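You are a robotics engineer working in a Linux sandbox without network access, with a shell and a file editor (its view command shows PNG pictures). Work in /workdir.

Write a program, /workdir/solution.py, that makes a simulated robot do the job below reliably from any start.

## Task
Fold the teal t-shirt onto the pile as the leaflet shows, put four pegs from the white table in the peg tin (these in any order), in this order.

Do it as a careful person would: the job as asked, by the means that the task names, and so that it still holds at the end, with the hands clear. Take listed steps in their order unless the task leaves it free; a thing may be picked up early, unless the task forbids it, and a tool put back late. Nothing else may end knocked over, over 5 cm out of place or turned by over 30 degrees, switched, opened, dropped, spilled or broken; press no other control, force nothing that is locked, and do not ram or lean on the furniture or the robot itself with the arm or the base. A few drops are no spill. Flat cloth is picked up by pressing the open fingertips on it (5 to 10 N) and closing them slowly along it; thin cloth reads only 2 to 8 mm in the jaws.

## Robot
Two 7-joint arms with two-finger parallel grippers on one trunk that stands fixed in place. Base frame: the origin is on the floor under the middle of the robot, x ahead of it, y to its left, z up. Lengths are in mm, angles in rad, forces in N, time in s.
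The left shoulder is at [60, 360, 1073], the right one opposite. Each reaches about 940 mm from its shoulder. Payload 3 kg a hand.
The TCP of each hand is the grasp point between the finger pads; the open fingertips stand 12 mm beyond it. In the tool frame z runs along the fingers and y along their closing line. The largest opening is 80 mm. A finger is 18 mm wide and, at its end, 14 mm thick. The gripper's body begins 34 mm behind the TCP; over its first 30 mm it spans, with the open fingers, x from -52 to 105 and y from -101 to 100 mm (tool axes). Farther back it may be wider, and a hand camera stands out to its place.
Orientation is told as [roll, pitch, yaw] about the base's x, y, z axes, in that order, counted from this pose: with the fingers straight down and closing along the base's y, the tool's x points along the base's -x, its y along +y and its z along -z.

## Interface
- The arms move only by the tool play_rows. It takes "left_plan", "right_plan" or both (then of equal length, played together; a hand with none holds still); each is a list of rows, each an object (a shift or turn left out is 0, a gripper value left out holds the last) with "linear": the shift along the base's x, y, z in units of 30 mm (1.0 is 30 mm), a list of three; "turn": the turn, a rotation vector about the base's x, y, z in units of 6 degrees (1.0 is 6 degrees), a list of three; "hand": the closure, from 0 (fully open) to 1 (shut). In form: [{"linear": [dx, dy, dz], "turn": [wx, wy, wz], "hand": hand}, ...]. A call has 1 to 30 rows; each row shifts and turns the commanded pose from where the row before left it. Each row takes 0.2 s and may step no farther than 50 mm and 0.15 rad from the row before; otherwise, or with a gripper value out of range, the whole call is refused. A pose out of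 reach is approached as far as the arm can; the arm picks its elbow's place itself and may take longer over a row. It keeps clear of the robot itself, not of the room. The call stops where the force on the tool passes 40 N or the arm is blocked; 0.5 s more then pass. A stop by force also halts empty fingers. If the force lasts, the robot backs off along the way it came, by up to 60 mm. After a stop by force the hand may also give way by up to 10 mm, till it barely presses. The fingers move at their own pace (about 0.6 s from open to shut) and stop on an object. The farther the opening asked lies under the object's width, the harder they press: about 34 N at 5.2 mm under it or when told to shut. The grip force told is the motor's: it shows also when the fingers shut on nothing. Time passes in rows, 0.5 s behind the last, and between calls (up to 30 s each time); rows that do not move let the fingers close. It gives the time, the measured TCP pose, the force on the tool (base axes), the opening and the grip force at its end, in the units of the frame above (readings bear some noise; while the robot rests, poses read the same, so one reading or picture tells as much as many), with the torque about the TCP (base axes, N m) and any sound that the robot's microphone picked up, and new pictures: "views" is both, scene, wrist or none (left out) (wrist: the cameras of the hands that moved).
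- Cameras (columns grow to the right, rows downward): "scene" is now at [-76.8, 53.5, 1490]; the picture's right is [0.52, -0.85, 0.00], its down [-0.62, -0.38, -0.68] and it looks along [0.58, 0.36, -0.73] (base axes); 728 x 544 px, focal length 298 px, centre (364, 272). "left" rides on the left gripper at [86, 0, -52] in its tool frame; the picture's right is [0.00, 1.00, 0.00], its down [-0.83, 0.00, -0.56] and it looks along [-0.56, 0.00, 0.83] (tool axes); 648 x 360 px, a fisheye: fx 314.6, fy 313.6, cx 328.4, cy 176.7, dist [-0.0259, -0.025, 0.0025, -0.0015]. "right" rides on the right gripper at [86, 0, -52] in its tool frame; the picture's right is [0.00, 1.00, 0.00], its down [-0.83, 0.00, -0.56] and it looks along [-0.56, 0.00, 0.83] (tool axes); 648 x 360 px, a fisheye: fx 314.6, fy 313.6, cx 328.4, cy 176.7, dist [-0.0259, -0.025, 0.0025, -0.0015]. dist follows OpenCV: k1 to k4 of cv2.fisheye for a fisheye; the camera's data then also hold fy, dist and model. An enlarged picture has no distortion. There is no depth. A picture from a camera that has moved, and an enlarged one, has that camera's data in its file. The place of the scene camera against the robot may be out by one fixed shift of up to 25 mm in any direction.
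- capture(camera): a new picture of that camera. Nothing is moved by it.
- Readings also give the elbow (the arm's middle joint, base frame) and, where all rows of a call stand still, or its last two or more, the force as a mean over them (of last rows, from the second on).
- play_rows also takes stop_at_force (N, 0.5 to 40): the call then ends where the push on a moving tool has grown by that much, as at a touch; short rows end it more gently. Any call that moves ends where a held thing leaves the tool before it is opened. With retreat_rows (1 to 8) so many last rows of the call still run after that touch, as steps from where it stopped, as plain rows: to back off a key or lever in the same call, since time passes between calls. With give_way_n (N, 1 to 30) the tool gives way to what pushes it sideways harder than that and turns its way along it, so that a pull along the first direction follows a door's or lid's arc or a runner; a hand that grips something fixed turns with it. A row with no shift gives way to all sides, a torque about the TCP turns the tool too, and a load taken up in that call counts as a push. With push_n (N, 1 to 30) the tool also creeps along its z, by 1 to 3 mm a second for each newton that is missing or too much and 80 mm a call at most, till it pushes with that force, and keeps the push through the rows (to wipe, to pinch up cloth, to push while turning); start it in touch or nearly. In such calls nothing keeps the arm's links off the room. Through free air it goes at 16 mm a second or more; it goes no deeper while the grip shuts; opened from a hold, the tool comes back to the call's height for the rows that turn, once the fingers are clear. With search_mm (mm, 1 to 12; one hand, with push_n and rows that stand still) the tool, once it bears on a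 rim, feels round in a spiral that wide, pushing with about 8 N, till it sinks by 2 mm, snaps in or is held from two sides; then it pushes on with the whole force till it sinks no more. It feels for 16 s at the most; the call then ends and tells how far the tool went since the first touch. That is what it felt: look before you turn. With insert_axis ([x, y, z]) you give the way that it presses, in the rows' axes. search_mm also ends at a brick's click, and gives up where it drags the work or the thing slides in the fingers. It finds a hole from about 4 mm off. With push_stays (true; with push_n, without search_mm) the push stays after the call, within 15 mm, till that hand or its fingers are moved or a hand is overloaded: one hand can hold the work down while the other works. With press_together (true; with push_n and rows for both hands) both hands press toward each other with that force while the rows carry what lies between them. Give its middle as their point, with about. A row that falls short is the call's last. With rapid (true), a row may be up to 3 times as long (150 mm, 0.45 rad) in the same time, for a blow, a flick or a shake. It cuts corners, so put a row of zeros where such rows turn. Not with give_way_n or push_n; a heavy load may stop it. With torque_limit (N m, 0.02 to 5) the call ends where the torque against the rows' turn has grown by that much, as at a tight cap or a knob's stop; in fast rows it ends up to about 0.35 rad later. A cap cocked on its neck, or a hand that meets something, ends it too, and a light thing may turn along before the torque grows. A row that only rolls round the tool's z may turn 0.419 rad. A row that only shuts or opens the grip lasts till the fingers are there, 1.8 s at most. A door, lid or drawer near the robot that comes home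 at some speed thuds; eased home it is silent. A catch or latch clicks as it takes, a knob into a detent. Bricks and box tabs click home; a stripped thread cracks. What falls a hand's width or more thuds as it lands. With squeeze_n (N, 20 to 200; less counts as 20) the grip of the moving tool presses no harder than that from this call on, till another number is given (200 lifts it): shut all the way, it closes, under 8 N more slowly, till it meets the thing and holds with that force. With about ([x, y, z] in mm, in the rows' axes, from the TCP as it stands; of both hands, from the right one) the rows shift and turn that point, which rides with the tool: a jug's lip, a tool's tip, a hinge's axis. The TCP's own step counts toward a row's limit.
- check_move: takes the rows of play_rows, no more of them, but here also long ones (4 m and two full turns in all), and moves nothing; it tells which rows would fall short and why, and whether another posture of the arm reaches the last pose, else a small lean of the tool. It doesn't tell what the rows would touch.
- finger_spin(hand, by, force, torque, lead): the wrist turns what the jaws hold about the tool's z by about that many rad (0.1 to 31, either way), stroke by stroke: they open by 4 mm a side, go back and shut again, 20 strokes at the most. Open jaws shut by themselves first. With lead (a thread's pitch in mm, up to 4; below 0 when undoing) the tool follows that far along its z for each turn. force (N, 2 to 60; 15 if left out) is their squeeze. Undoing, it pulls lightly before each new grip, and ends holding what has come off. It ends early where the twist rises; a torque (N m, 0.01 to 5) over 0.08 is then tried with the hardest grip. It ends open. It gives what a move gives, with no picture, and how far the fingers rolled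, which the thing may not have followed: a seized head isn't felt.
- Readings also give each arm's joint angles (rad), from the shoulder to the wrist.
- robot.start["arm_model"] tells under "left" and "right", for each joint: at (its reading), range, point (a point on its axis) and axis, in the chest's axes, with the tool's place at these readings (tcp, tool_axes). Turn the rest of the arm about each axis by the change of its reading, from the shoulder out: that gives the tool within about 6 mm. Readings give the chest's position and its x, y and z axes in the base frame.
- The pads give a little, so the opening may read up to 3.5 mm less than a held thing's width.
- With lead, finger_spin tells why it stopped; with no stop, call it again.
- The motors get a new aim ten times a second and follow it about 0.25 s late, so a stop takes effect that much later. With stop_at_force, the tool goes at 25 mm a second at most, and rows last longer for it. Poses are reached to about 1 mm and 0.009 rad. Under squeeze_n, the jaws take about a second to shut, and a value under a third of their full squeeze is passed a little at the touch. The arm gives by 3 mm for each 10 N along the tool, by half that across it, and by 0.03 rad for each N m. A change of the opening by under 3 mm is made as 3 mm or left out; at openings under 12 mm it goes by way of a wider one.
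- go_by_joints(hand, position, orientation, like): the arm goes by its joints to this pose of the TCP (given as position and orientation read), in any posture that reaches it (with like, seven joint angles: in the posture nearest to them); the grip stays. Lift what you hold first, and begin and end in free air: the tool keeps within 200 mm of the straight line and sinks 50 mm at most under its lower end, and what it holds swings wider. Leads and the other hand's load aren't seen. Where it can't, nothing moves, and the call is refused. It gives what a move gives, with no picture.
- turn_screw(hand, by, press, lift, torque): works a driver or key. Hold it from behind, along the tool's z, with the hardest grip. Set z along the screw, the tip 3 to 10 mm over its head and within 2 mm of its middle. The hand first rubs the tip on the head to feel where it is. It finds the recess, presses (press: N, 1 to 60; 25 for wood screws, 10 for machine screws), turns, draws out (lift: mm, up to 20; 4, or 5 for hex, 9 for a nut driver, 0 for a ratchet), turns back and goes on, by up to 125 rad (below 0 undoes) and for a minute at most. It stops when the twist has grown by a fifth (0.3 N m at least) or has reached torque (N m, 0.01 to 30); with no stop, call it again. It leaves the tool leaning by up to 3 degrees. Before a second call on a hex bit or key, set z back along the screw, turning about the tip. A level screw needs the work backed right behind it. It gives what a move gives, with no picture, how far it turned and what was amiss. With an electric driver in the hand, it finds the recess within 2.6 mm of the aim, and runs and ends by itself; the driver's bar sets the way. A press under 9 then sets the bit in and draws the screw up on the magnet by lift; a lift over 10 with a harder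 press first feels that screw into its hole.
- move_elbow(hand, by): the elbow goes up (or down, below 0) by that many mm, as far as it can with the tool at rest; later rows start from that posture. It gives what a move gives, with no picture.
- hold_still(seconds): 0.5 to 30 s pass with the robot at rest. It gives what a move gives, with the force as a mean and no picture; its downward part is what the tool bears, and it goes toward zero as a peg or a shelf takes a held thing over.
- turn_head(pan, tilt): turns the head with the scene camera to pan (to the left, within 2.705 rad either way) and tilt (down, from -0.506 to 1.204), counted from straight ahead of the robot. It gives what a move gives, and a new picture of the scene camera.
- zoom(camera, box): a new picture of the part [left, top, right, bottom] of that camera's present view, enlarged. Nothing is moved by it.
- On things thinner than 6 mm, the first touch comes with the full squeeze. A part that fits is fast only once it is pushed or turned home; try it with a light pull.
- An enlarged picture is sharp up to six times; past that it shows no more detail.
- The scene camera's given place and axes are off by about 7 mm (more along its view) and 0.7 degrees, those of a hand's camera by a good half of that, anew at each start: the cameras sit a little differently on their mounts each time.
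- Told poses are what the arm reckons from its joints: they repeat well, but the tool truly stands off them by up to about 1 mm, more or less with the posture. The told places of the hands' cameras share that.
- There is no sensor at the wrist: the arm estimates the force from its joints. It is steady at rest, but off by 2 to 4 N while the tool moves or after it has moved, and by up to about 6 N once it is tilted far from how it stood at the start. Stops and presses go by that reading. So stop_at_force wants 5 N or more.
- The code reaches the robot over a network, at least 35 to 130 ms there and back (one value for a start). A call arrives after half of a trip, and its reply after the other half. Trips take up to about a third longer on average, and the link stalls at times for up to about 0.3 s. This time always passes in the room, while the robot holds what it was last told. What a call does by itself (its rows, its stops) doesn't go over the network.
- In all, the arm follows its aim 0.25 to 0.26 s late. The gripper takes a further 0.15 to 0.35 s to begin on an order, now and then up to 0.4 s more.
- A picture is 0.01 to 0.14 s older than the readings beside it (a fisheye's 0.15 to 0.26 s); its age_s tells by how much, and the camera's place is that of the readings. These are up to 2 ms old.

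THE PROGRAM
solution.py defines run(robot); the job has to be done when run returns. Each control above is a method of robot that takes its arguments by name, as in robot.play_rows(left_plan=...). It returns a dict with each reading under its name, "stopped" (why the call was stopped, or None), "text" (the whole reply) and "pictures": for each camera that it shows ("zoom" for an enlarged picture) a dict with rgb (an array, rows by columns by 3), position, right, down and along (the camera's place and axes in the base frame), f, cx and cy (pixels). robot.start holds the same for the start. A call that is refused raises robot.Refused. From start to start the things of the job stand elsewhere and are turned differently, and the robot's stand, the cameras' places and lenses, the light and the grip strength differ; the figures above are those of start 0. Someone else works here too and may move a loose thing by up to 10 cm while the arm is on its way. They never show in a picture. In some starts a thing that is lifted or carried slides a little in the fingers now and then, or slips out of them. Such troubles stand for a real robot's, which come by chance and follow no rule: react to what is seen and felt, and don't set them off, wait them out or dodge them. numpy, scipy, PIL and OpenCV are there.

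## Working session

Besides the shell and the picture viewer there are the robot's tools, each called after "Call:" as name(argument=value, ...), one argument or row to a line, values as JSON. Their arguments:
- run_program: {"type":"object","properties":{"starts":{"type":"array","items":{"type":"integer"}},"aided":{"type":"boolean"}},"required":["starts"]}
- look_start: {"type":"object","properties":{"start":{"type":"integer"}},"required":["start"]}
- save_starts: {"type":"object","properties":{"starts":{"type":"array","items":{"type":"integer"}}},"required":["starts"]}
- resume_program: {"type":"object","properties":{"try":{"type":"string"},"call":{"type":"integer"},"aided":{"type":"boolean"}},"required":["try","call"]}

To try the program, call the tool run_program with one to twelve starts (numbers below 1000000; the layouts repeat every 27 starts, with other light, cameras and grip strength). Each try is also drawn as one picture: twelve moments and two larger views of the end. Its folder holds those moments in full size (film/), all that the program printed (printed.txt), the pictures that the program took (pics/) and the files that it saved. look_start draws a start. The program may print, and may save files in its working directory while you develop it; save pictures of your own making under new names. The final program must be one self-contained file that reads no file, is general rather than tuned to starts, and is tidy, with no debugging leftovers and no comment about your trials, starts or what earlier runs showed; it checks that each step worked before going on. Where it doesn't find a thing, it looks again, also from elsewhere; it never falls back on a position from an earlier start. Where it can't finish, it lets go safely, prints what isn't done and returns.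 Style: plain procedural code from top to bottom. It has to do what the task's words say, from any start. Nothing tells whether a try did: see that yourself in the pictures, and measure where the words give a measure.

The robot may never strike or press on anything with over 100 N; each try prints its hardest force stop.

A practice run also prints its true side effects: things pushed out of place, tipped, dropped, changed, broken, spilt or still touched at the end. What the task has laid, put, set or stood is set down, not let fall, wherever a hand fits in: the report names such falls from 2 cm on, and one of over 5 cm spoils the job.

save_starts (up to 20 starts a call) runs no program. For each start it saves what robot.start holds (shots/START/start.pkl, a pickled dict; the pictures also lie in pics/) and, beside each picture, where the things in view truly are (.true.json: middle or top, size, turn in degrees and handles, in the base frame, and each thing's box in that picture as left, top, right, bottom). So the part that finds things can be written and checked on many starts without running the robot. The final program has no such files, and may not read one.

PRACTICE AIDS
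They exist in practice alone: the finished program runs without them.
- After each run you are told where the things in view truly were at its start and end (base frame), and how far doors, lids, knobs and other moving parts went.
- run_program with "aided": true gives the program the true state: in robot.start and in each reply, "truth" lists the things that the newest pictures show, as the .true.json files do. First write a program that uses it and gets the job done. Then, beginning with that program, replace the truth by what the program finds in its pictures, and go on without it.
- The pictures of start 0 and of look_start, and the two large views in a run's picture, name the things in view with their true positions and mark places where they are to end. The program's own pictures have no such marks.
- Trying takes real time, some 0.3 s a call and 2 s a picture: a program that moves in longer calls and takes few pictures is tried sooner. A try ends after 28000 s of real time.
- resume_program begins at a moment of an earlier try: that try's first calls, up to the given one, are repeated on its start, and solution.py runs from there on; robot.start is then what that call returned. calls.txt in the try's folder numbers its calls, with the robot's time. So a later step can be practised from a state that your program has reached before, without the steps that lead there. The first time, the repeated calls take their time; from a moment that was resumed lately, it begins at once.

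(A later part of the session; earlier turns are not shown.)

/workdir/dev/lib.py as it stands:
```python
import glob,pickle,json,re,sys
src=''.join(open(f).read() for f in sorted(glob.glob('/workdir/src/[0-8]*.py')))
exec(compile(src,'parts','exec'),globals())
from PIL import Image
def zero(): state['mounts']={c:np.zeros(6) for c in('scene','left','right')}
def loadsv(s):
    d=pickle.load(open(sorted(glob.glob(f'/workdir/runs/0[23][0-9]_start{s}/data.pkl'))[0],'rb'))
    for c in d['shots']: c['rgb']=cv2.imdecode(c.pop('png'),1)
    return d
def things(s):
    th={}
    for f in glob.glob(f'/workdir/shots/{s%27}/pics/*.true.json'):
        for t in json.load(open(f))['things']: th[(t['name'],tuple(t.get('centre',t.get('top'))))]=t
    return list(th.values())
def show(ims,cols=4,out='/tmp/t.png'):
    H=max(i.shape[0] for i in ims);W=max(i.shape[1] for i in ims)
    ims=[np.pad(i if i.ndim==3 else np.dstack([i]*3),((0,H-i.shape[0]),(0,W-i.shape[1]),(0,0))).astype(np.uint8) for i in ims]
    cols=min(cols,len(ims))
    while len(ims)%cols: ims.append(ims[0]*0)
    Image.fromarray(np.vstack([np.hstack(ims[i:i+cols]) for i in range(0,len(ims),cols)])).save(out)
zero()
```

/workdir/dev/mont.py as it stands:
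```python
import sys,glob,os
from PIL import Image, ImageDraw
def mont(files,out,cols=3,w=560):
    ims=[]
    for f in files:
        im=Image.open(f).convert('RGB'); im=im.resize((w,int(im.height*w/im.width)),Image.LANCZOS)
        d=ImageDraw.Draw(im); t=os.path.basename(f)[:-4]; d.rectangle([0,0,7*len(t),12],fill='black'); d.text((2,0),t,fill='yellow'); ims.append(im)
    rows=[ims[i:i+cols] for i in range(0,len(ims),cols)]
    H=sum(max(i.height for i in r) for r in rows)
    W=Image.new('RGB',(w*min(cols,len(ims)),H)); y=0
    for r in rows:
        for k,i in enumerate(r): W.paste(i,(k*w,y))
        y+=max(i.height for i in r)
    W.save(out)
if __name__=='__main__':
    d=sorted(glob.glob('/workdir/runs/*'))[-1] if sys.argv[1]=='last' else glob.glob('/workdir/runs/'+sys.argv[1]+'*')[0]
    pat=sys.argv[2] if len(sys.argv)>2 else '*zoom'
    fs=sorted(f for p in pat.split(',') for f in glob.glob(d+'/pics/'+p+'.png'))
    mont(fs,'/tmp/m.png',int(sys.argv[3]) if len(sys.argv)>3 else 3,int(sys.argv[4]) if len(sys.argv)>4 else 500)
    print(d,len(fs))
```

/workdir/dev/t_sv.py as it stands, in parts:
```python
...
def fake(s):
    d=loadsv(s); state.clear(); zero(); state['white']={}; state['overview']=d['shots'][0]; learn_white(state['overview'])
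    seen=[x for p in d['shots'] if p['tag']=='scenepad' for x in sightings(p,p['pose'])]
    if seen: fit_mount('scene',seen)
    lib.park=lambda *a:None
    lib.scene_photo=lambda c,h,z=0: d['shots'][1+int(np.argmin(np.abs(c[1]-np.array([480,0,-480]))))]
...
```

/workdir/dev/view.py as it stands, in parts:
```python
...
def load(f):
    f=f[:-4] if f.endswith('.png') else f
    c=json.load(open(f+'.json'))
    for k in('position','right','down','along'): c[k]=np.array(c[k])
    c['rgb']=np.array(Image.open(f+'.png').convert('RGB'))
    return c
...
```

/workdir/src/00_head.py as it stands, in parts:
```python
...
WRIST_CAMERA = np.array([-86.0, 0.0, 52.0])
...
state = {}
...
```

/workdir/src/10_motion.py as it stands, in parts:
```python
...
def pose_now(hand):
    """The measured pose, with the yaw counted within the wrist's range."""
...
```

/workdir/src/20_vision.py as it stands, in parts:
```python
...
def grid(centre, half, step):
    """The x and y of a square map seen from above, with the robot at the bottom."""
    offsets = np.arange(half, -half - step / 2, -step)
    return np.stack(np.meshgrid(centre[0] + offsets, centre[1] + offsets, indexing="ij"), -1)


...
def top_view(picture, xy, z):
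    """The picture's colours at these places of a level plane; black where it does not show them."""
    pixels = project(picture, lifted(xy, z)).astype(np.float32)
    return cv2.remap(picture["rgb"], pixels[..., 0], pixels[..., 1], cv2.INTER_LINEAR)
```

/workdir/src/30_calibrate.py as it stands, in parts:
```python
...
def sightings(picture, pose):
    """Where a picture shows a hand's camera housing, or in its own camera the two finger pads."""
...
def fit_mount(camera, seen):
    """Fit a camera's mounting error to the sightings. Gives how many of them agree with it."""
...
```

View /tmp/m.png

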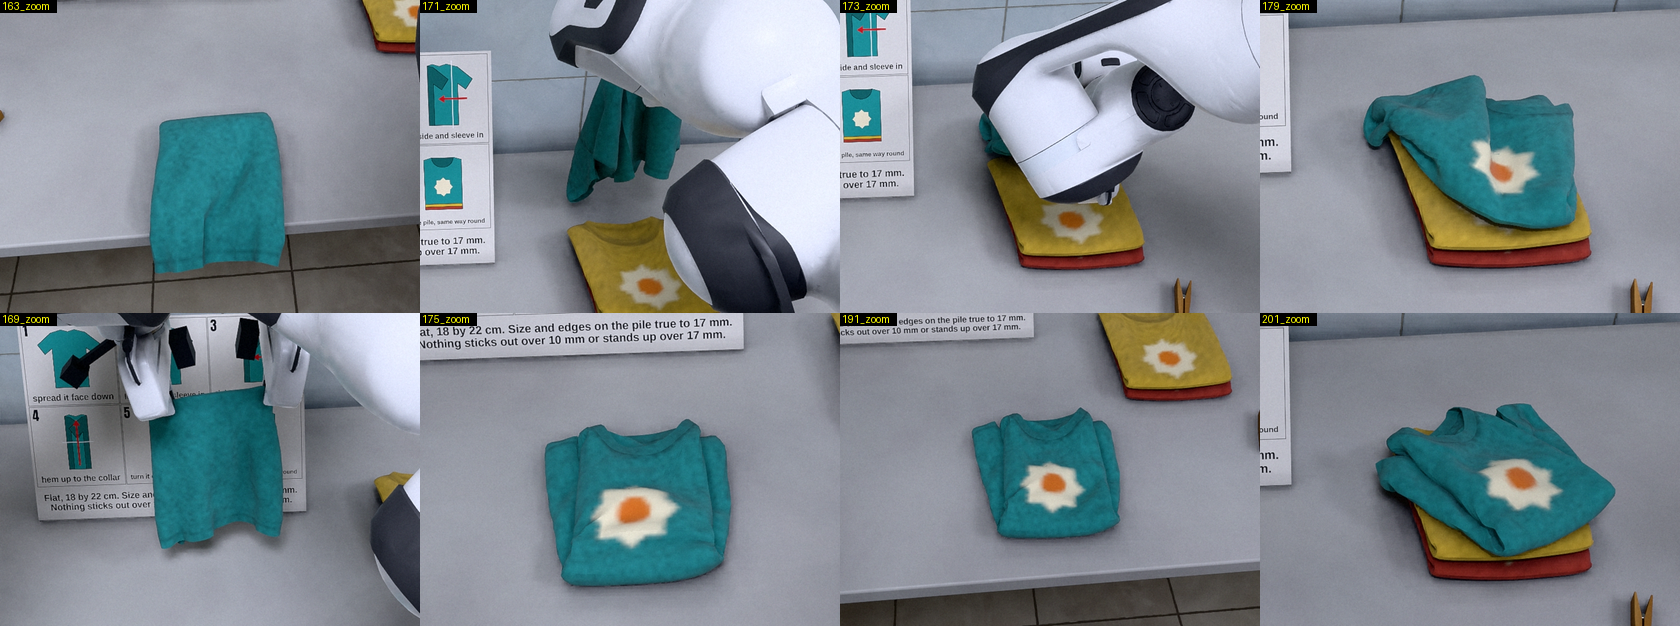

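```bash
cd /workdir/runs; for r in 026 027 028; do echo == $r; sed -n '/^def run/,$p' ${r}_start14/solution.py | cut -c1-200; cat ${r}_start14/log.txt ${r}_start14/printed.txt 2>/dev/null | cut -c1-200 | head -40; done; grep -A3 -B3 '#92 ' 031_start6/log.txt | cut -c1-500
```

```text
== 026
def run(robot):
    setup(robot); park('left'); park('right'); c,u,v,a=pile()
    R=RY(a+90)
    move(right=[([*c,900],R,0),([*c,815],R,0)])
    move(right=[([*c,791],R)],step=8)
    move(right=[([*(c+[-60,20]),791],R)],step=15)
    move(right=[([*(c+[-60,20]),900],R)]); clear('right'); c,u,v,a=pile()
    # side push, vertical fingers
    s=c-v*(95+30); R=RY(a+90)
    move(right=[([*s,900],R,0),([*s,758],R,0)])
    move(right=[([*(s+v*80),758],R)],step=15)
    move(right=[([*(s+v*60),758],R),([*(s+v*60),900],R)]); clear('right'); c,u,v,a=pile()
    # push from near edge, tilted
    s=c-u*(115+40); R=tilt(RY(a+180),[*v,0],-35)
    move(right=[([*s,900],R,0),([*s,762],R,0)])
    move(right=[([*(s+u*80),762],R)],step=15,views='wrist')
    move(right=[([*(s+u*60),762],R),([*(s+u*60),900],R)]); clear('right'); c,u,v,a=pile()
[1.5s real 1] park [-0.295, -0.469, -0.103, 2.47, -0.049, 1.14, -0.365] l [430, 520, 1100] [0, 0, 0] F[0.2, -1.5, -0.5] o80.0 g0.1|r [649, -126, 1083] [0, 0, 0] F[-0.8, -0.3, 2.8] o80.0 g0.0 
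[3.5s real 2] park [-0.295, -0.469, -0.101, 2.47, -0.052, 1.14, -0.365] l [430, 520, 1100] [0, 0, 0] F[-0.6, -1.7, -0.7] o80.0 g0.0|r [430, -520, 1100] [0, 0, 0] F[-0.9, 2.3, 1.4] o80.0 g0.0 
   PILE {}
Traceback (most recent call last):
  File "solution.py", line 124, in run
    setup(robot); park('left'); park('right'); c,u,v,a=pile()
                                                       ~~~~^^
  File "solution.py", line 121, in pile
    log('   PILE',{k:(v['centre'],v['yaw']) for k,v in T.items()}); t=T['yellow']; a=np.radians(t['yaw']+90)
                                                                      ~^^^^^^^^^^
KeyError: 'yellow'
== 027
def run(robot):
    setup(robot); park('left'); park('right'); c,u,v,a=pile()
    R=RY(a+90)
    move(right=[([*c,900],R,0),([*c,815],R,0)])
    move(right=[([*c,791],R)],step=8)
    move(right=[([*(c+[-60,20]),791],R)],step=15)
    move(right=[([*(c+[-60,20]),900],R)]); clear('right'); c,u,v,a=pile()
    # side push, vertical fingers
    s=c-v*(95+30); R=RY(a+90)
    move(right=[([*s,900],R,0),([*s,758],R,0)])
    move(right=[([*(s+v*80),758],R)],step=15)
    move(right=[([*(s+v*60),758],R),([*(s+v*60),900],R)]); clear('right'); c,u,v,a=pile()
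    # push from near edge, tilted
    s=c-u*(115+40); R=tilt(RY(a+180),[*v,0],-35)
    move(right=[([*s,900],R,0),([*s,762],R,0)])
    move(right=[([*(s+u*80),762],R)],step=15,views='wrist')
    move(right=[([*(s+u*60),762],R),([*(s+u*60),900],R)]); clear('right'); c,u,v,a=pile()
[1.5s real 1] park [-0.298, -0.466, -0.099, 2.464, -0.045, 1.143, -0.372] l [430, 520, 1100] [0, 0, 0] F[-0.1, -1.7, -0.7] o80.0 g0.1|r [648, -127, 1083] [0, 0, 0] F[0.1, -0.4, 2.0] o80.0 g0.0 
[3.6s real 2] park [-0.293, -0.468, -0.103, 2.466, -0.051, 1.145, -0.367] l [430, 520, 1100] [0, 0, 0] F[-0.7, -1.7, -0.7] o80.0 g0.0|r [429, -520, 1100] [0, 0, 0] F[-1.2, 0.7, 1.4] o80.0 g0.0 
['teal t-shirt', 'peg', 'peg tin inside', 'peg', 'peg', 'peg']
['teal t-shirt', 'peg', 'peg tin inside', 'peg', 'peg', 'peg']
Traceback (most recent call last):
  File "solution.py", line 127, in run
    setup(robot); park('left'); park('right'); c,u,v,a=pile()
                                               ^^^^^^^
TypeError: cannot unpack non-iterable NoneType object
== 028
def run(robot):
    setup(robot); park('left'); park('right'); c,u,v,a=pile()
    R=RY(a+90)
    move(right=[([*c,900],R,0),([*c,815],R,0)])
    move(right=[([*c,791],R)],step=8)
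    move(right=[([*(c+[-60,20]),791],R)],step=15)
    move(right=[([*(c+[-60,20]),900],R)]); clear('right'); c,u,v,a=pile()
    # side push, vertical fingers
    s=c-v*(95+30); R=RY(a+90)
    move(right=[([*s,900],R,0),([*s,758],R,0)])
    move(right=[([*(s+v*80),758],R)],step=15)
    move(right=[([*(s+v*60),758],R),([*(s+v*60),900],R)]); clear('right'); c,u,v,a=pile()
    # push from near edge, tilted
    s=c-u*(115+40); R=tilt(RY(a+180),[*v,0],-35)
    move(right=[([*s,900],R,0),([*s,762],R,0)])
    move(right=[([*(s+u*80),762],R)],step=15,views='wrist')
    move(right=[([*(s+u*60),762],R),([*(s+u*60),900],R)]); clear('right'); c,u,v,a=pile()
[1.5s real 1] park [-0.298, -0.466, -0.099, 2.464, -0.045, 1.143, -0.372] l [430, 520, 1100] [0, 0, 0] F[-0.1, -1.7, -0.7] o80.0 g0.1|r [648, -127, 1083] [0, 0, 0] F[0.1, -0.4, 2.0] o80.0 g0.0 
[3.6s real 2] park [-0.293, -0.468, -0.103, 2.466, -0.051, 1.145, -0.367] l [430, 520, 1100] [0, 0, 0] F[-0.7, -1.7, -0.7] o80.0 g0.0|r [429, -520, 1100] [0, 0, 0] F[-1.2, 0.7, 1.4] o80.0 g0.0 
  zoom  None
   PILE [ 756. -330.] [224. 179.] 2.4
[7.2s real 6]  l [430, 520, 1100] [0, 0, 0] F[0.4, 0.4, 0.8] o80.0 g0.2|r [756, -329, 814] [0, 0, 92] F[-0.2, 0.3, 2.6] o80.0 g0.2 
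[8.4s real 7]  l [430, 520, 1100] [0, 0, 0] F[0.5, 0.5, 0.7] o80.0 g0.0|r [756, -330, 793] [0, 0, 92] F[-1.9, 2.1, 5.0] o80.0 g0.1 
[9.9s real 9]  l [430, 520, 1100] [0, 0, 0] F[0.3, 0.4, 1.1] o80.0 g0.1|r [697, -310, 791] [0, 0, 92] F[1.6, -1.5, 8.8] o80.0 g0.0 
[11.1s real 11]  l [430, 520, 1100] [0, 0, 0] F[-0.4, -1.0, 0.2] o80.0 g0.0|r [696, -309, 899] [0, 0, 93] F[-0.9, -0.2, 2.8] o80.0 g0.1 
[14.1s real 14]  l [430, 520, 1100] [0, 0, 0] F[-1.3, -0.9, 0.1] o80.0 g0.1|r [429, -520, 1050] [0, 0, 0] F[0.5, 0.3, 1.0] o80.0 g0.0 
  zoom  None
   PILE [ 750. -327.] [224. 179.] 2.3
[18.2s real 18]  l [430, 520, 1100] [0, 0, 0] F[0.4, -1.9, -0.2] o80.0 g0.1|r [756, -452, 757] [0, 0, 92] F[0.3, -0.1, 1.6] o80.0 g0.1 
[20.0s real 19]  l [430, 520, 1100] [0, 0, 0] F[-0.3, -1.8, -0.8] o80.0 g0.0|r [752, -372, 759] [0, 0, 92] F[-1.1, -0.2, 1.9] o80.0 g0.0 
[21.6s real 21]  l [430, 520, 1100] [0, 0, 0] F[0.4, -1.5, -0.5] o80.0 g0.1|r [753, -392, 900] [0, 0, 92] F[-0.3, 1.2, 0.9] o80.0 g0.1 
[24.8s real 23]  l [430, 520, 1100] [0, 0, 0] F[-0.4, 0.0, -1.6] o80.0 g0.1|r [430, -520, 1050] [0, 0, 0] F[0.2, 1.6, 2.1] o80.0 g0.1 
  zoom  None
   PILE [ 742. -278.] [224. 179.] 7.3
[30.6s real 28]  l [430, 520, 1100] [0, 0, 0] F[0.5, 0.1, 1.0] o80.0 g0.0|r [589, -298, 763] [0, 35, -173] F[-1.0, 1.8, 3.9] o80.0 g0.1 
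   TEXT []
[32.5s real 30]  l [430, 520, 1100] [0, 0, 0] F[1.1, -0.1, 1.8] o80.0 g0.0|r [655, -288, 764] [0, 35, -173] F[-1.4, 1.7, 4.6] o80.0 g0.1 stopped in row 6 (right hand): the force on the tool passed its
[34.8s real 32]  l [430, 520, 1100] [0, 0, 0] F[0.5, -0.5, 1.0] o80.0 g0.1|r [648, -289, 899] [0, 35, -173] F[-1.1, 0.8, 4.5] o80.0 g0.0 
[40.4s real 38]  l [430, 520, 1100] [0, 0, 0] F[-1.8, -1.2, -0.4] o80.0 g0.0|r [430, -520, 1051] [0, 0, 0] F[0.2, 1.0, 0.4] o80.0 g0.1 
  zoom  None
   PILE [ 757. -273.] [224. 179.] 9.6
[127s 137r] in True
[131s 139r] #90 r [651, -171, 815, 89, -1, -42] F[2.1, 1.5, -1.5] o80.1 g0.0 
[134s 149r] #91 r [650, -172, 770, 89, 0, -42] F[2.2, 0.3, 0.9] o79.8 g0.0 
[137s 164r] #92 r [650, -254, 775, 88, -1, -42] F[2.9, 0.5, 0.5] o79.8 g0.0 stopped in row 12 (right hand): the force on the tool passed its limit at 40 N (the readings are from after th
[138s 168r] #93 r [651, -230, 900, 89, -1, -42] F[2.5, 0.2, 0.3] o80.1 g0.0 
[143s 171r] #94 r [391, -599, 1100, 0, 0, 0] F[2.1, -0.9, -1.0] o80.1 g0.0 
[143s 173r] PILE [644.8, -361.0] -4.0
```

View /workdir/runs/031_start9/film.png

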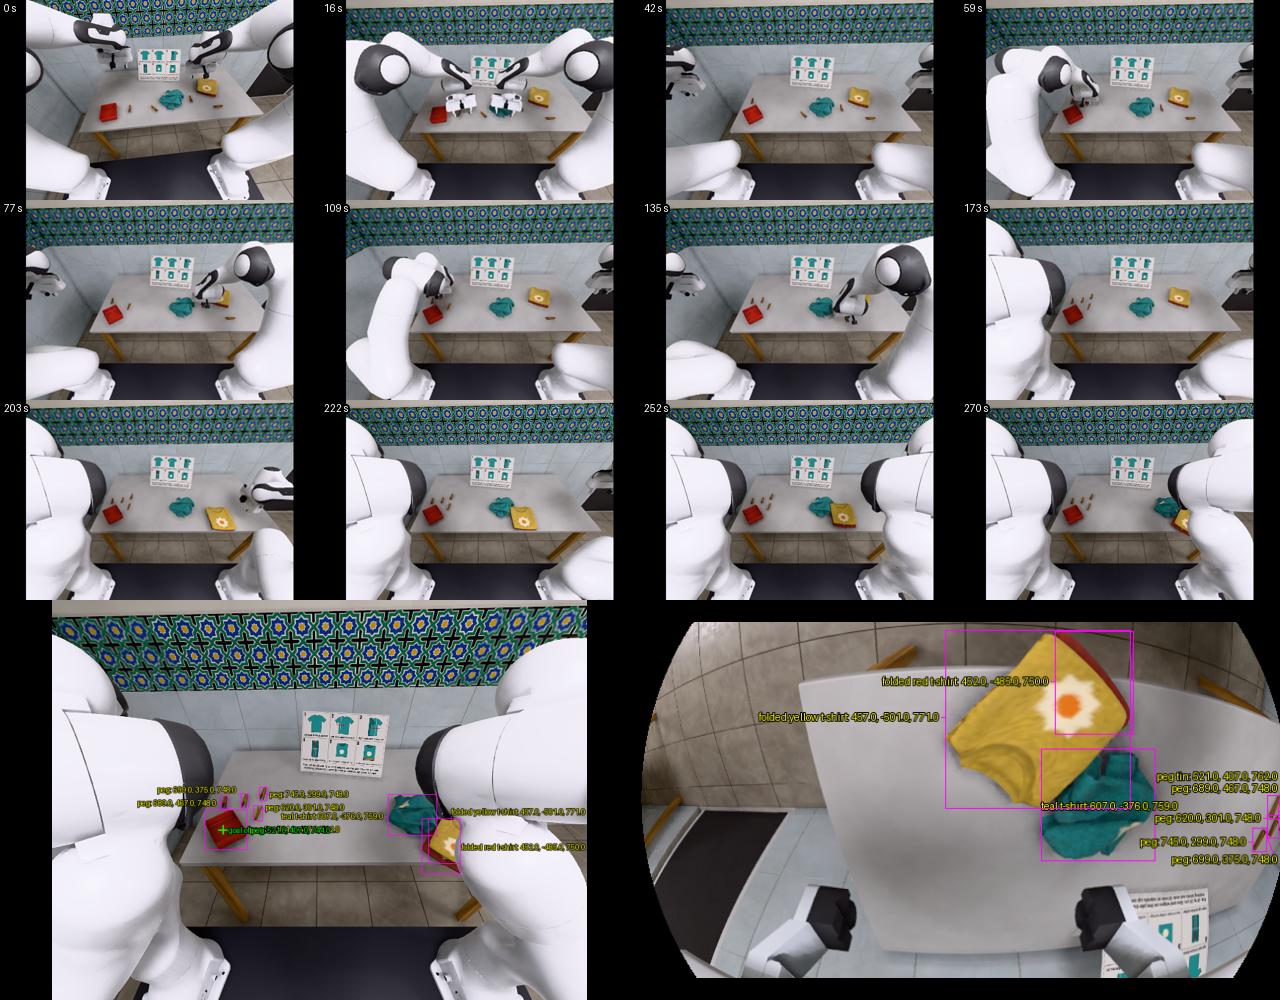

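```bash
cd /workdir/runs; for d in 005_start14 006_start14 007_start14 008_start14 012_start14 014_start14 015_start14 016_start14 017_start14; do echo == $d; sed -n '/^def run/,$p' $d/solution.py | cut -c1-250 | tail -n +2; done; sed -n '/^def grab1/,/^def [a-z]*(/p' 023_start14/solution.py | head -20
```

```text
== 005_start14
    setup(robot)
    print('wall',time.time()%10000)
    t=shirt(); s=np.array(t['own_corners'][3]); c=np.array(t['centre']); s2=np.array(t['own_corners'][2])
    d=(s2-s); a=np.degrees(np.arctan2(d[1],d[0]))
    R=RY(a)
    p=s+R.apply([22,-15,0])
    move(right=[([450,-520,1100],RY(0))],left=[([s[0],s[1],950],RY(a+25))])
    pinch('left',p,a+25,opening=50,above=60)
    snap('left')
    move(left=[([560,50,1300],RY(0))],step=45)
    zoom_at([560,50,1050],300)
    print('wall',time.time()%10000)
== 006_start14
    setup(robot)
    move(left=[([560,-80,1170],None),([560,60,950],None),([560,300,790],None)],step=35)
    zoom_at([560,50,760],260)
    p=own(2); d=pos('left')-p; d[2]=0; d/=np.linalg.norm(d)
    grab(right=(p+d*12,RY(0)))
    snap('right')
    zoom_at([560,50,760],260)
    move(left=[([520,240,1150],RY(0))],right=[([520,-140,1150],RY(0))],step=40)
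    zoom_at([520,50,1000],300)
    move(left=[([520,255,1150],RY(0))],right=[([520,-155,1150],RY(0))],step=10)
    zoom_at([520,50,1000],300)
    move(left=[([300,255,1150],None),([300,255,900],None),([450,255,800],None),([720,255,775],None)],right=[([300,-155,1150],None),([300,-155,900],None),([450,-155,800],None),([720,-155,775],None)],step=40)
    zoom_at([600,50,760],300)
    move(left=[(None,None,0.5)]*3+[([720,255,900],None),([450,520,1100],None)],right=[(None,None,0.5)]*3+[([720,-155,900],None),([450,-520,1100],None)])
    zoom_at([600,50,760],260)
== 007_start14
    setup(robot)
    t=shirt(); s=own(3); s2=own(2)
    d=(s2-s); a=np.degrees(np.arctan2(d[1],d[0])); R=RY(a)
    p=s+R.apply([15,-8,0]); q=s2+R.apply([0,-8,0])
    move(left=[([p[0],p[1],900],RY(a+25))],right=[([q[0],q[1]-200,1000],RY(0))])
    grab(left=(p,RY(a+25)),opening=40)
    move(left=[(pos('left')+[0,0,15],None,1)]+[(None,None,1)]*2,tag='firm')
    move(left=[(pos('left')+[0,90,30],RY(0),1)],tag='aside')
    zoom_at(t['centre'],200)
    q=own(2)
    move(right=[([q[0],q[1],900],RY(a+90))])
    snap('right')
    grab(right=(q,RY(a+90)),opening=40)
    move(right=[(pos('right')+[0,0,15],None,1)]+[(None,None,1)]*2,tag='firm')
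    snap('right')
    move(**both(lambda s:[([540,50+s*150,1150],RY(0))]),step=35)
    zoom_at([540,50,1000],300)
    for i in range(6):
        r=play(**both(lambda s:[{'linear':[0,s*5/30,0]}]*3+[{}]*2),tag='stretch')
        log(shirt()['own_corners'], g.now['left_joint angles'],g.now['right_joint angles'])
        if r['stopped'] or g.now['right_ft_force'][1]-g.now['left_ft_force'][1]>9: break
    zoom_at([540,50,1000],300)
    w=(pos('left')-pos('right'))[1]/2-5
    move(**both(lambda s:[([400,50+s*w,1100],None),([400,50+s*w,960],None),([500,50+s*w,830],None),([750,50+s*w,775],None)]),step=40)
    move(**both(lambda s:[(None,None,0.5)]*3+[([750,50+s*w,900],None)]))
    park('left'); park('right')
    zoom_at([600,50,760],260)
== 008_start14
    setup(robot)
    a,b=own(0),own(1); u=unit((a-b)*[1,1,0]); v=np.array([u[1],-u[0],0]); yaw=np.degrees(np.arctan2(v[1],v[0]))
    p=a-u*18+v*12; q=b+u*12+v*18
    move(left=[([p[0],p[1],900],RY(yaw))],right=[([q[0],q[1],900],RY(yaw+90))])
    grab1(left=(p,RY(yaw)),right=(q,RY(yaw+90)))
    move(left=[(pos('left')+[0,0,30],None)],right=[(pos('right')+[0,0,30],None)],views='wrist')
    w=148
    move(left=[([640,50+w,950],RY(0)),([560,50+w,1200],RY(0))],right=[([640,50-w,950],RY(90)),([560,50-w,1200],RY(90))],step=35)
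    zoom_at([540,50,1000],300)
    move(left=[([380,50+w,1190],None),([400,50+w,1100],None),([700,50+w,800],None),([785,50+w,762],None)],right=[([380,50-w,1190],None),([400,50-w,1100],None),([700,50-w,800],None),([785,50-w,762],None)],step=35) if 0 else None
    move(left=[([400,50+w,1190],None),([400,50+w,1100],None),([660,50+w,820],None),([750,50+w,762],None)],right=[([400,50-w,1190],None),([400,50-w,1100],None),([660,50-w,820],None),([750,50-w,762],None)],step=35,views='wrist')
    move(**both(lambda s:[(None,None,0.55),([750,50+s*w,900],None)]),views='wrist')
    park('left'); park('right')
    zoom_at([560,50,760],260)
== 012_start14
    setup(robot); note(robot.hold_still(seconds=0.5))
    A=np.array([486,-157.]); B=np.array([768,-108.])
    r=move(left=[([470,100,950],RY(27),0.7),([*A,900],RY(27),0.7)],right=[([700,-300,950],RY(-5),0.7),([*B,900],RY(-5),0.7)])
    log(r['text']); log([k for k in r])
    r=robot.check_move(left_plan=[{'linear':[0,-3,-4]}],right_plan=[{'linear':[0,2,-4]}]); log(r)
    move(left=[([620,200,1250],RY(-74))],right=[([620,-100,1250],RY(-100))])
    r=move(left=[([780,200,1230],RY(-74))],right=[([780,-100,1230],RY(-100))]); log(r['text'])
    log(robot.start.get('arm_model'))
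== 014_start14
    setup(robot); note(robot.hold_still(seconds=0.5)); status()
    d=345
    way=[(740,1120),(760,1075),(690,1000),(520,830),(430,790),(415,775)]
    move(left=[([x,30+d/2,z],None) for x,z in way],right=[([x,30-d/2,z],None) for x,z in way],step=25,views='wrist')
    snap(); zoom_at([560,50,740],300)
    letgo('left','right'); clear('left','right')
    zoom_at([560,50,740],300)
== 015_start14
    setup(robot); note(robot.hold_still(seconds=0.5)); status(); snap()
    d=298
    def go(way,step=25,**k): move(left=[([x,30+d/2,z],None) for x,z in way],right=[([x,30-d/2,z],None) for x,z in way],step=step,**k)
    go([(330,1200),(325,1050)],views='wrist'); snap(); zoom_at([330,30,800],300)
    go([(380,1000),(520,930)],views='wrist'); zoom_at([380,30,740],260)
    go([(620,880)]); zoom_at([420,30,740],260)
    go([(760,800),(770,780)]); zoom_at([520,30,740],260)
    letgo('left','right'); clear('left','right')
    zoom_at([560,50,740],300)
== 016_start14
    setup(robot); note(robot.hold_still(seconds=0.5)); status(); snap()
    R=RY(90)
    move(right=[([490,-60,900],R,0.5),([490,-60,775],R,0.5),([490,-60,758],R,0.5)])
    move(right=[([485,-240,758],R)],step=15,views='wrist')
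    move(right=[([485,-240,900],R)]); clear('right')
    zoom_at([560,50,740],300)
    R=RY(0,-20)
    f=lambda x,z: dict(left=[([x,135,z],R,0.3)],right=[([x,-95,z],R,0.3)])
    move(**f(700,900)); move(**f(700,775)); move(**f(705,760)); move(**f(810,760),step=15,views='wrist'); move(**f(780,900))
    clear('left','right')
    zoom_at([560,50,740],300)
== 017_start14
    setup(robot); note(robot.hold_still(seconds=0.5)); status(); snap()
    R=RY(0)
    f=lambda x,z: dict(left=[([x,140,z],R,0.6)],right=[([x,-105,z],R,0.6)])
    move(**f(480,900)); move(**f(480,775)); move(**f(480,753),step=10); move(**f(425,753),step=15); move(**f(425,900))
    clear('left','right')
    zoom_at([560,20,740],300)
    A=np.array([828-55-14,-138+8.]); B=A+[0,2*(68-8)]
    R=RY(0,-15)
    move(right=[([*A,900],R,0.7)])
    grab1(right=(A,R),opening=26,press=753.5)
    move(right=[(p,R) for p in arc(A,B,45,z1=775)],step=20,views='wrist')
    letgo('right',opening=26); clear('right')
    zoom_at([560,20,740],300)
    A=np.array([565-55-14,218-4.]); B=np.array([A[0],2*(20+90)-A[1]])
    R=RY(0)
    move(left=[([*A,900],R,0.7)])
    grab1(left=(A,R),opening=26)
    move(left=[(p,R) for p in arc(A,B,75,z1=785)],step=20,views='wrist')
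    letgo('left',opening=26); clear('left')
    zoom_at([560,20,740],300)
def grab1(left=None,right=None,opening=36,above=40,press=752.0,z=TABLE,**kw):
    hs={h:v for h,v in(('left',left),('right',right)) if v is not None}
    c=1-opening/80
    move(**{h:[([p[0],p[1],z+12+above],R,c),([p[0],p[1],z+12+10],R,c),([p[0],p[1],z+12+3],R,c),([p[0],p[1],press],R,c)] for h,(p,R) in hs.items()},tag='down',views='wrist')
    play(**{h:[{'hand':1}] for h in hs},tag='shut',views='wrist',**kw)
def unit(v): return np.array(v,float)/np.linalg.norm(v)
```

```bash
cd /workdir/dev; python3 - <<'E'
from mont import mont
import glob
fs=[]
for s in (1,4,7,13,14,16):
    z=sorted(glob.glob(f'/workdir/runs/005_start{s}/pics/*zoom.png')); print(s,len(z)); fs+=z[:1]+z[-1:]
for s in (7,14,19):
    z=sorted(glob.glob(f'/workdir/runs/007_start{s}/pics/*zoom.png')); print(s,len(z)); fs+=z[-2:]
mont(fs,'/tmp/m.png',6,300)
E
```

```text
1 1
4 1
7 1
13 1
14 1
16 1
7 4
14 4
19 4
```

View /tmp/m.png

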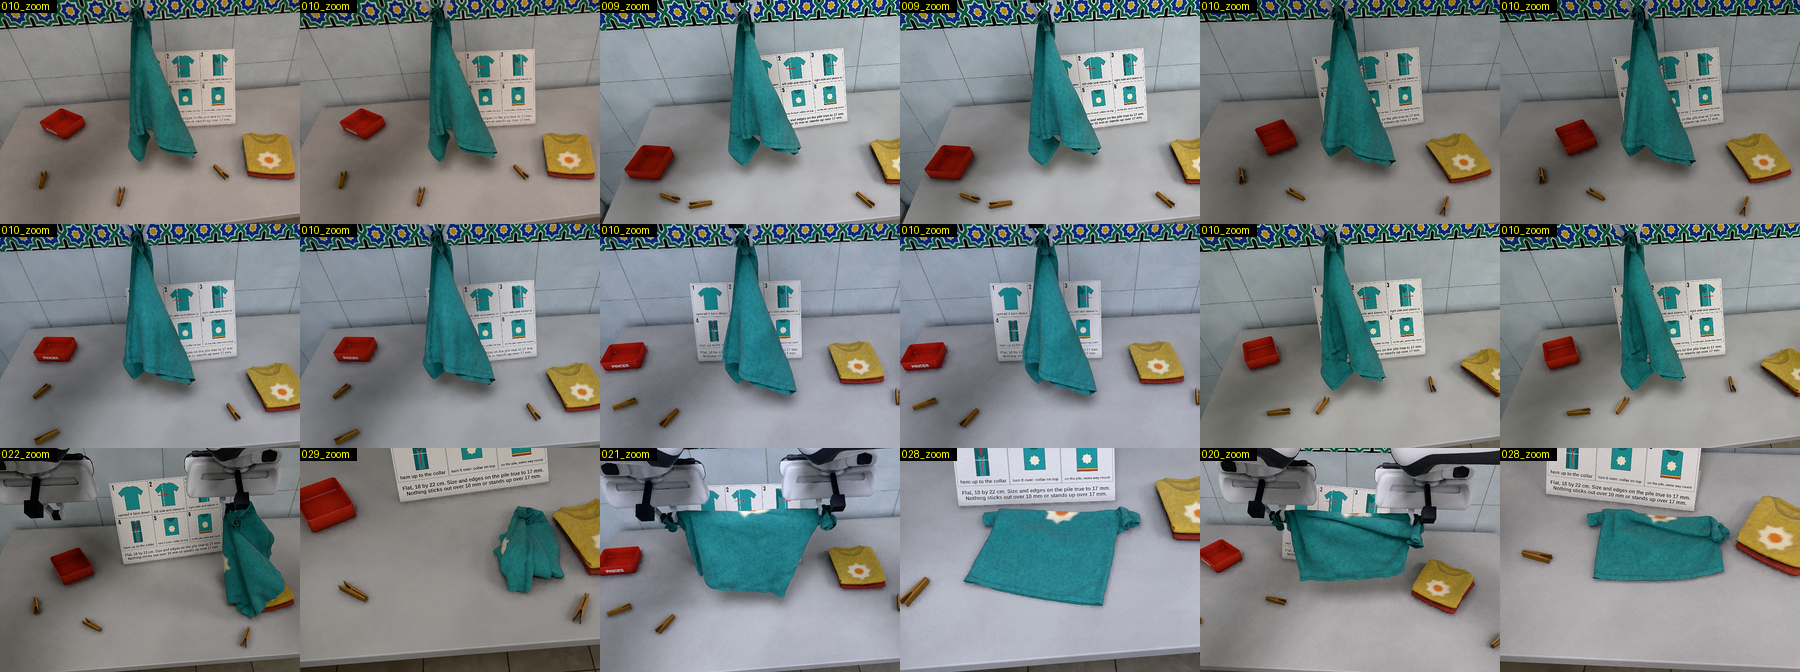

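```bash
cd /workdir/dev; cat t_sv.py | head -30; python3 - <<'E'
exec(open('lib.py').read())
d=loadsv(14); print(d.keys(),[ (c['camera'],c['rgb'].shape) for c in d['shots']])
for s in range(27):
    t=[t for t in things(s) if t['name'].startswith('teal')]
    if t: print(s,t[0].get('centre'),np.round(np.array(t[0]['own_corners'])[:,:2]-t[0]['centre'][:2]).astype(int).tolist(),[round(c[2]) for c in t[0]['own_corners']])
print(t[0])
E
```

```text
from lib import *
import lib,time
np.set_printoptions(suppress=True,precision=0,linewidth=170)
def fake(s):
    d=loadsv(s); state.clear(); zero(); state['white']={}; state['overview']=d['shots'][0]; learn_white(state['overview'])
    seen=[x for p in d['shots'] if p['tag']=='scenepad' for x in sightings(p,p['pose'])]
    if seen: fit_mount('scene',seen)
    lib.park=lambda *a:None
    lib.scene_photo=lambda c,h,z=0: d['shots'][1+int(np.argmin(np.abs(c[1]-np.array([480,0,-480]))))]
if __name__=='__main__':
  ims=[]
  for s in map(int,sys.argv[1:]):
    fake(s); t=time.time(); seen,pegs=survey(); locate('pile','yellow',find_pile,seen); locate('tin','red',find_tin,seen); t=time.time()-t
    th=things(s)
    def err(b):
        q=min(th,key=lambda t:distance(t.get('centre',t.get('top')),b['middle'])+(99 if 'red' in t['name'] or 'teal' in t['name'] else 0)); e=b['middle']-q.get('centre',q.get('top'))[:2]
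        return f"({e[0]:.0f},{e[1]:.0f},{wrap(b['angle']-q['yaw']-(90 if 'yell' in q['name'] else 0),180):.0f}|{b['misfit']:.1f}{'' if b.get('free',1) else 'X'})"
    lf=MAP[state['leaflet']&(np.abs(MAP[...,1])<200)]
    print(s,'%.1fs'%t,'edge',state['edge'][0].round(),round(bearing(state['inward'])),'leaf',lf[:,0].min() if len(lf) else None,'pile',state['pile']['middle'],state['pile']['angle'],err(state['pile']),'tin',state['tin']['middle'],err(state['tin']),'pegs',*map(err,pegs))
    im=top_view(state['overview'],MAP,740.).copy(); im[state['leaflet']]//=2; im[state['room']>50,1]=220; im[np.abs((MAP-state['edge'])@state['inward'])<2]=(255,0,0); ims.append(im[::2,::2])
  show(ims,4)
dict_keys(['shots', 'truth', 'start']) [('scene', (544, 728, 3)), ('scene', (544, 728, 3)), ('scene', (544, 728, 3)), ('scene', (544, 728, 3)), ('scene', (544, 728, 3)), ('left', (648, 648, 3)), ('left', (648, 648, 3)), ('left', (648, 648, 3)), ('left', (648, 648, 3)), ('right', (648, 648, 3)), ('right', (648, 648, 3)), ('right', (648, 648, 3)), ('right', (648, 648, 3))]
0 [604.0, 514.0, 763.0] [[-28, -12], [-32, -33], [57, -39], [-101, 29]] [751, 741, 741, 741]
1 [620.0, 13.0, 763.0] [[-30, -1], [-41, -19], [39, -57], [-83, 64]] [750, 741, 741, 741]
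2 [666.0, -84.0, 763.0] [[-29, 9], [-46, -4], [15, -68], [-54, 89]] [751, 741, 741, 741]
3 [702.0, -48.0, 763.0] [[-29, 3], [-43, -14], [32, -62], [-74, 74]] [751, 741, 741, 741]
4 [570.0, -30.0, 763.0] [[-30, 6], [-45, -9], [24, -65], [-66, 82]] [751, 741, 741, 741]
5 [587.0, 81.0, 764.0] [[-30, -2], [-40, -20], [42, -56], [-81, 61]] [751, 741, 741, 757]
6 [730.0, -107.0, 763.0] [[-28, -11], [-33, -32], [55, -43], [-98, 34]] [751, 741, 741, 741]
7 [654.0, 48.0, 763.0] [[-29, -2], [-40, -21], [41, -56], [-84, 61]] [751, 741, 741, 741]
8 [664.0, -200.0, 763.0] [[-30, -1], [-41, -20], [40, -57], [-83, 63]] [751, 741, 741, 741]
9 [611.0, -169.0, 763.0] [[-30, -3], [-40, -23], [43, -54], [-88, 57]] [751, 741, 741, 741]
10 [620.0, 13.0, 763.0] [[-30, -1], [-41, -19], [39, -57], [-83, 64]] [750, 741, 741, 741]
11 [610.0, -9.0, 763.0] [[-28, -10], [-34, -31], [53, -45], [-97, 38]] [751, 741, 741, 741]
12 [779.0, -60.0, 763.0] [[-29, -7], [-37, -27], [49, -50], [-92, 48]] [751, 741, 741, 741]
13 [646.0, -5.0, 763.0] [[-29, -7], [-36, -28], [50, -47], [-95, 44]] [751, 741, 741, 741]
14 [686.0, 42.0, 763.0] [[-30, -4], [-39, -23], [44, -54], [-88, 56]] [751, 741, 741, 741]
15 [586.0, 115.0, 763.0] [[-30, -1], [-41, -20], [40, -57], [-83, 63]] [751, 741, 741, 741]
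16 [570.0, -31.0, 763.0] [[-30, 4], [-44, -11], [28, -63], [-70, 78]] [751, 741, 741, 741]
17 [715.0, -99.0, 763.0] [[-28, 10], [-46, -2], [13, -69], [-52, 90]] [751, 741, 741, 741]
18 [667.0, 35.0, 763.0] [[-30, 2], [-43, -15], [33, -61], [-77, 72]] [751, 741, 741, 741]
19 [617.0, 45.0, 763.0] [[-27, -13], [-29, -35], [59, -36], [-102, 24]] [751, 741, 741, 741]
20 [621.0, 136.0, 763.0] [[-30, -1], [-41, -19], [38, -58], [-82, 65]] [751, 741, 741, 741]
21 [635.0, 18.0, 763.0] [[-30, -1], [-41, -19], [39, -57], [-83, 64]] [751, 741, 741, 741]
22 [649.0, 30.0, 763.0] [[-29, 3], [-43, -14], [32, -62], [-74, 73]] [751, 741, 741, 741]
23 [710.0, -154.0, 763.0] [[-29, -10], [-35, -29], [52, -47], [-96, 40]] [751, 741, 741, 741]
24 [652.0, -8.0, 763.0] [[-30, -3], [-40, -22], [43, -54], [-88, 57]] [751, 741, 741, 741]
25 [541.0, -311.0, 763.0] [[-29, -8], [-37, -28], [49, -49], [-94, 45]] [751, 741, 741, 741]
26 [701.0, 129.0, 763.0] [[-30, 6], [-45, -9], [24, -65], [-66, 81]] [751, 741, 741, 741]
{'name': 'teal t-shirt', 'centre': [701.0, 129.0, 763.0], 'corners': [[814.0, 132.0, 741.0], [715.0, 248.0, 759.0], [598.0, 175.0, 751.0], [686.0, 24.0, 741.0]], 'top_z': 808.0, 'own_corners': [[671.0, 135.0, 751.0], [656.0, 120.0, 741.0], [725.0, 64.0, 741.0], [635.0, 210.0, 741.0]], 'lies_open': 0.22, 'neck': [760.0, 150.0, 742.0], 'box': [135, 152, 257, 260]}
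```

```bash
cd /workdir/dev; cat > /tmp/a.py <<'E'
import sys; sys.path.insert(0,'/workdir/dev')
from t_sv import *
ims=[]
for s in (14,17,19,5,23,22,21,4):
    fake(s); d=loadsv(s); t=[t for t in things(s) if t['name'].startswith('teal')][0]
    c=t['centre']; xy=grid(c,170,0.8); im=top_view(d['shots'][2],xy,745.).copy()
    for p in t['own_corners']+[t['neck']]:
        cv2.circle(im,tuple(((xy[0,0]-p[:2])/0.8)[::-1].astype(int).tolist()),3,(255,0,0),-1)
    ims.append(im)
show(ims,4)
E
python3 /tmp/a.py
```

```text
(no output)
```

View /tmp/t.png

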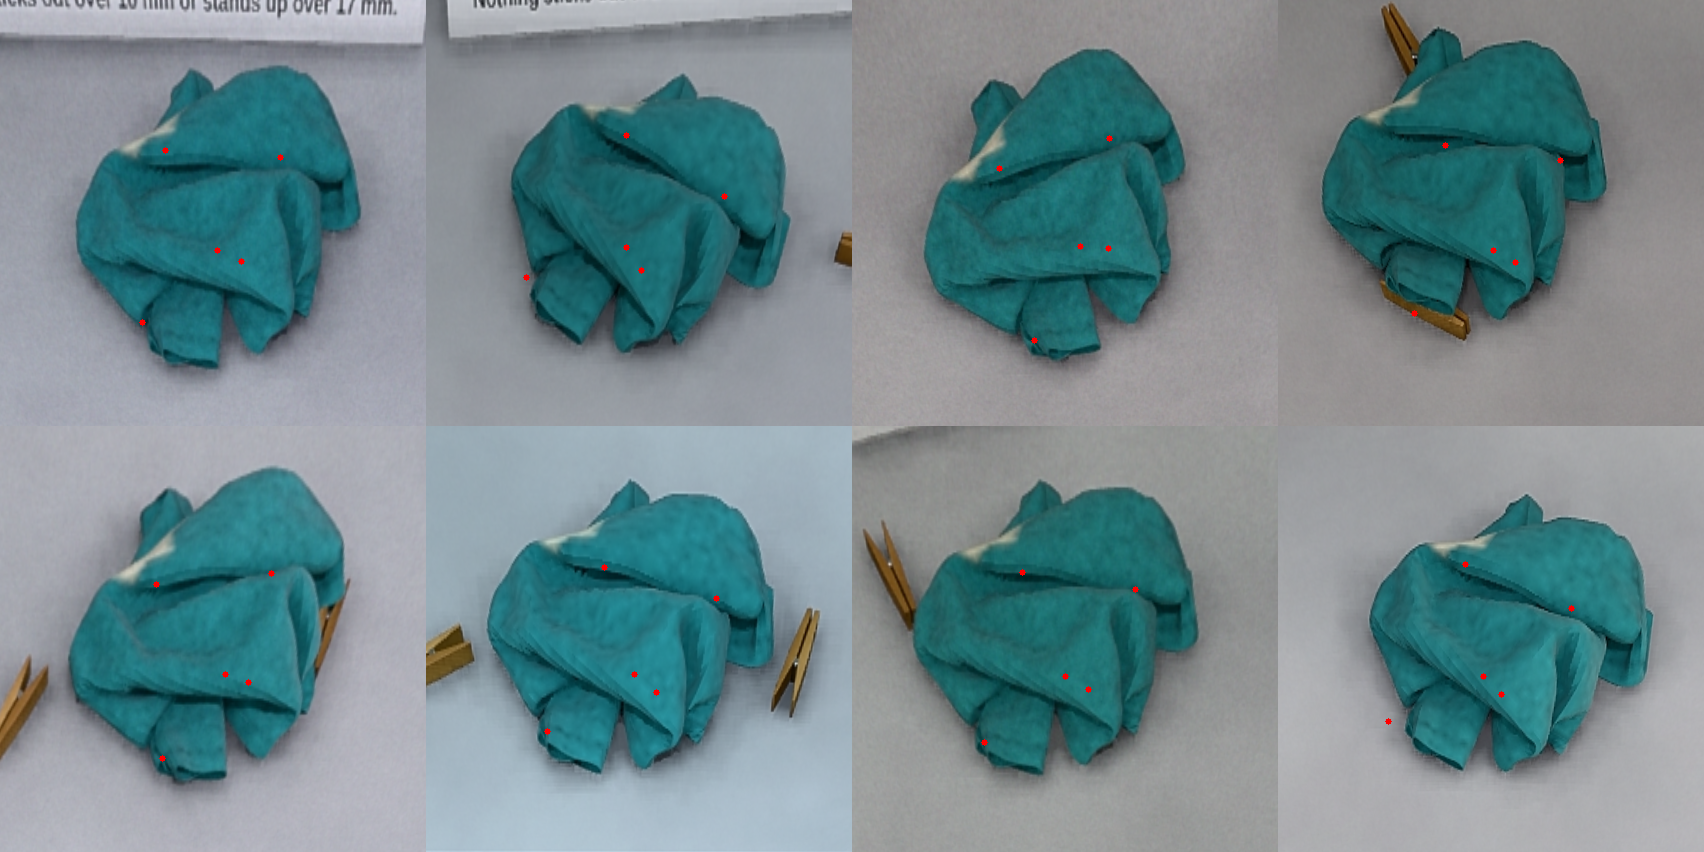

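```bash
cd /workdir/dev; python3 mont.py 031_start25 '*zoom,004_left,006_right,010_left,012_right' 6 290; grep -n "left_or\|zoom\|capture" ../runs/031_start25/calls.txt | head -3
```

```text
/workdir/runs/031_start25 12
4:4 9.0 s capture
5:5 9.1 s zoom
6:6 9.3 s capture
```

View /tmp/m.png

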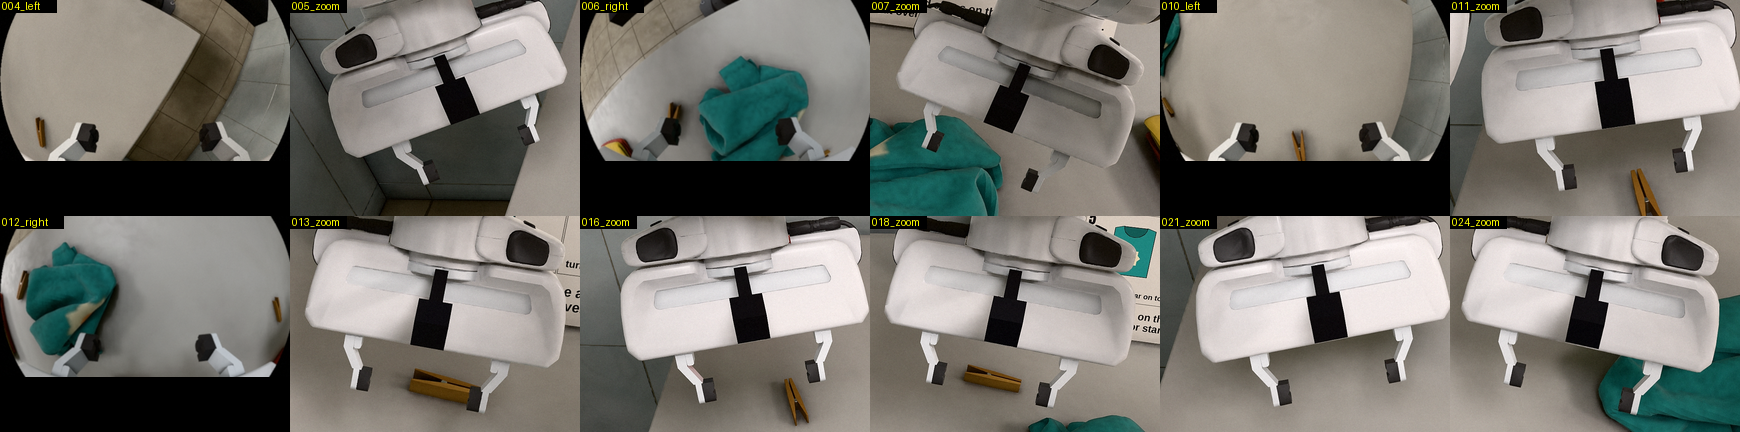

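```bash
cd /workdir/dev; cat > t_cal.py <<'E'
from lib import *
from view import load
import lib
np.set_printoptions(suppress=True,precision=1,linewidth=170)
def pose_of(c):
    A=np.array([c['right'],c['down'],c['along']]).T
    T=np.array([[0,1,0],[-0.829,0,-0.559],[-0.559,0,0.829]]).T
    R=Rotation.from_matrix(A@T.T@np.diag([-1,1,-1]))
    state['readings']={'left_position':c['position']-R.apply(WRIST_CAMERA),'left_orientation':R.as_euler('xyz')}; state['opening']={'left':80}
    return pose_now('left')
for d in sys.argv[1:]:
    fs=sorted(glob.glob(f'/workdir/runs/{d}/pics/*.png'))[4:20]; zero(); seen={c:[] for c in state['mounts']}
    for a,b in zip(fs[::2],fs[1::2]):
        h=a[:-4].split('_')[-1]; own=dict(load(a),camera=h); p=pose_of(own)
        seen[h]+=sightings(own,p); seen['scene']+=sightings(dict(load(b),camera='scene'),p)
    print(d,[(c,len(seen[c]),fit_mount(c,seen[c])) for c in seen],state['mounts']['scene'])
E
python3 t_cal.py 031_start25 031_start1 031_start2 031_start6 031_start8 031_start9 031_start10 031_start24
```

```text
031_start25 [('scene', 8, 8), ('left', 3, 2), ('right', 7, 7)] [ -3.5  -5.3  -6.5  -6.9   0.6 -10.9]
031_start1 [('scene', 8, 8), ('left', 4, 4), ('right', 5, 5)] [-16.2   7.9  -8.8   5.4   3.2  10.1]
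031_start2 [('scene', 8, 8), ('left', 4, 4), ('right', 5, 5)] [10.9 -6.5  2.3  7.5  2.   2.4]
031_start6 [('scene', 8, 8), ('left', 3, 3), ('right', 5, 5)] [ -9.6  -5.3 -15.7   8.1  -1.4   8.1]
031_start8 [('scene', 8, 8), ('left', 6, 6), ('right', 6, 6)] [-11.4  -9.9  -9.5  -2.   -1.1  -4.8]
031_start9 [('scene', 8, 8), ('left', 5, 5), ('right', 7, 7)] [-13.9   3.5 -12.2   6.8 -15.5   6.2]
031_start10 [('scene', 8, 8), ('left', 4, 4), ('right', 6, 6)] [13.7 -1.1  1.4 -8.7 -0.1 -6.7]
031_start24 [('scene', 8, 6), ('left', 4, 4), ('right', 7, 7)] [  3.4 -14.4  19.4   2.7   6.2   3.1]
```

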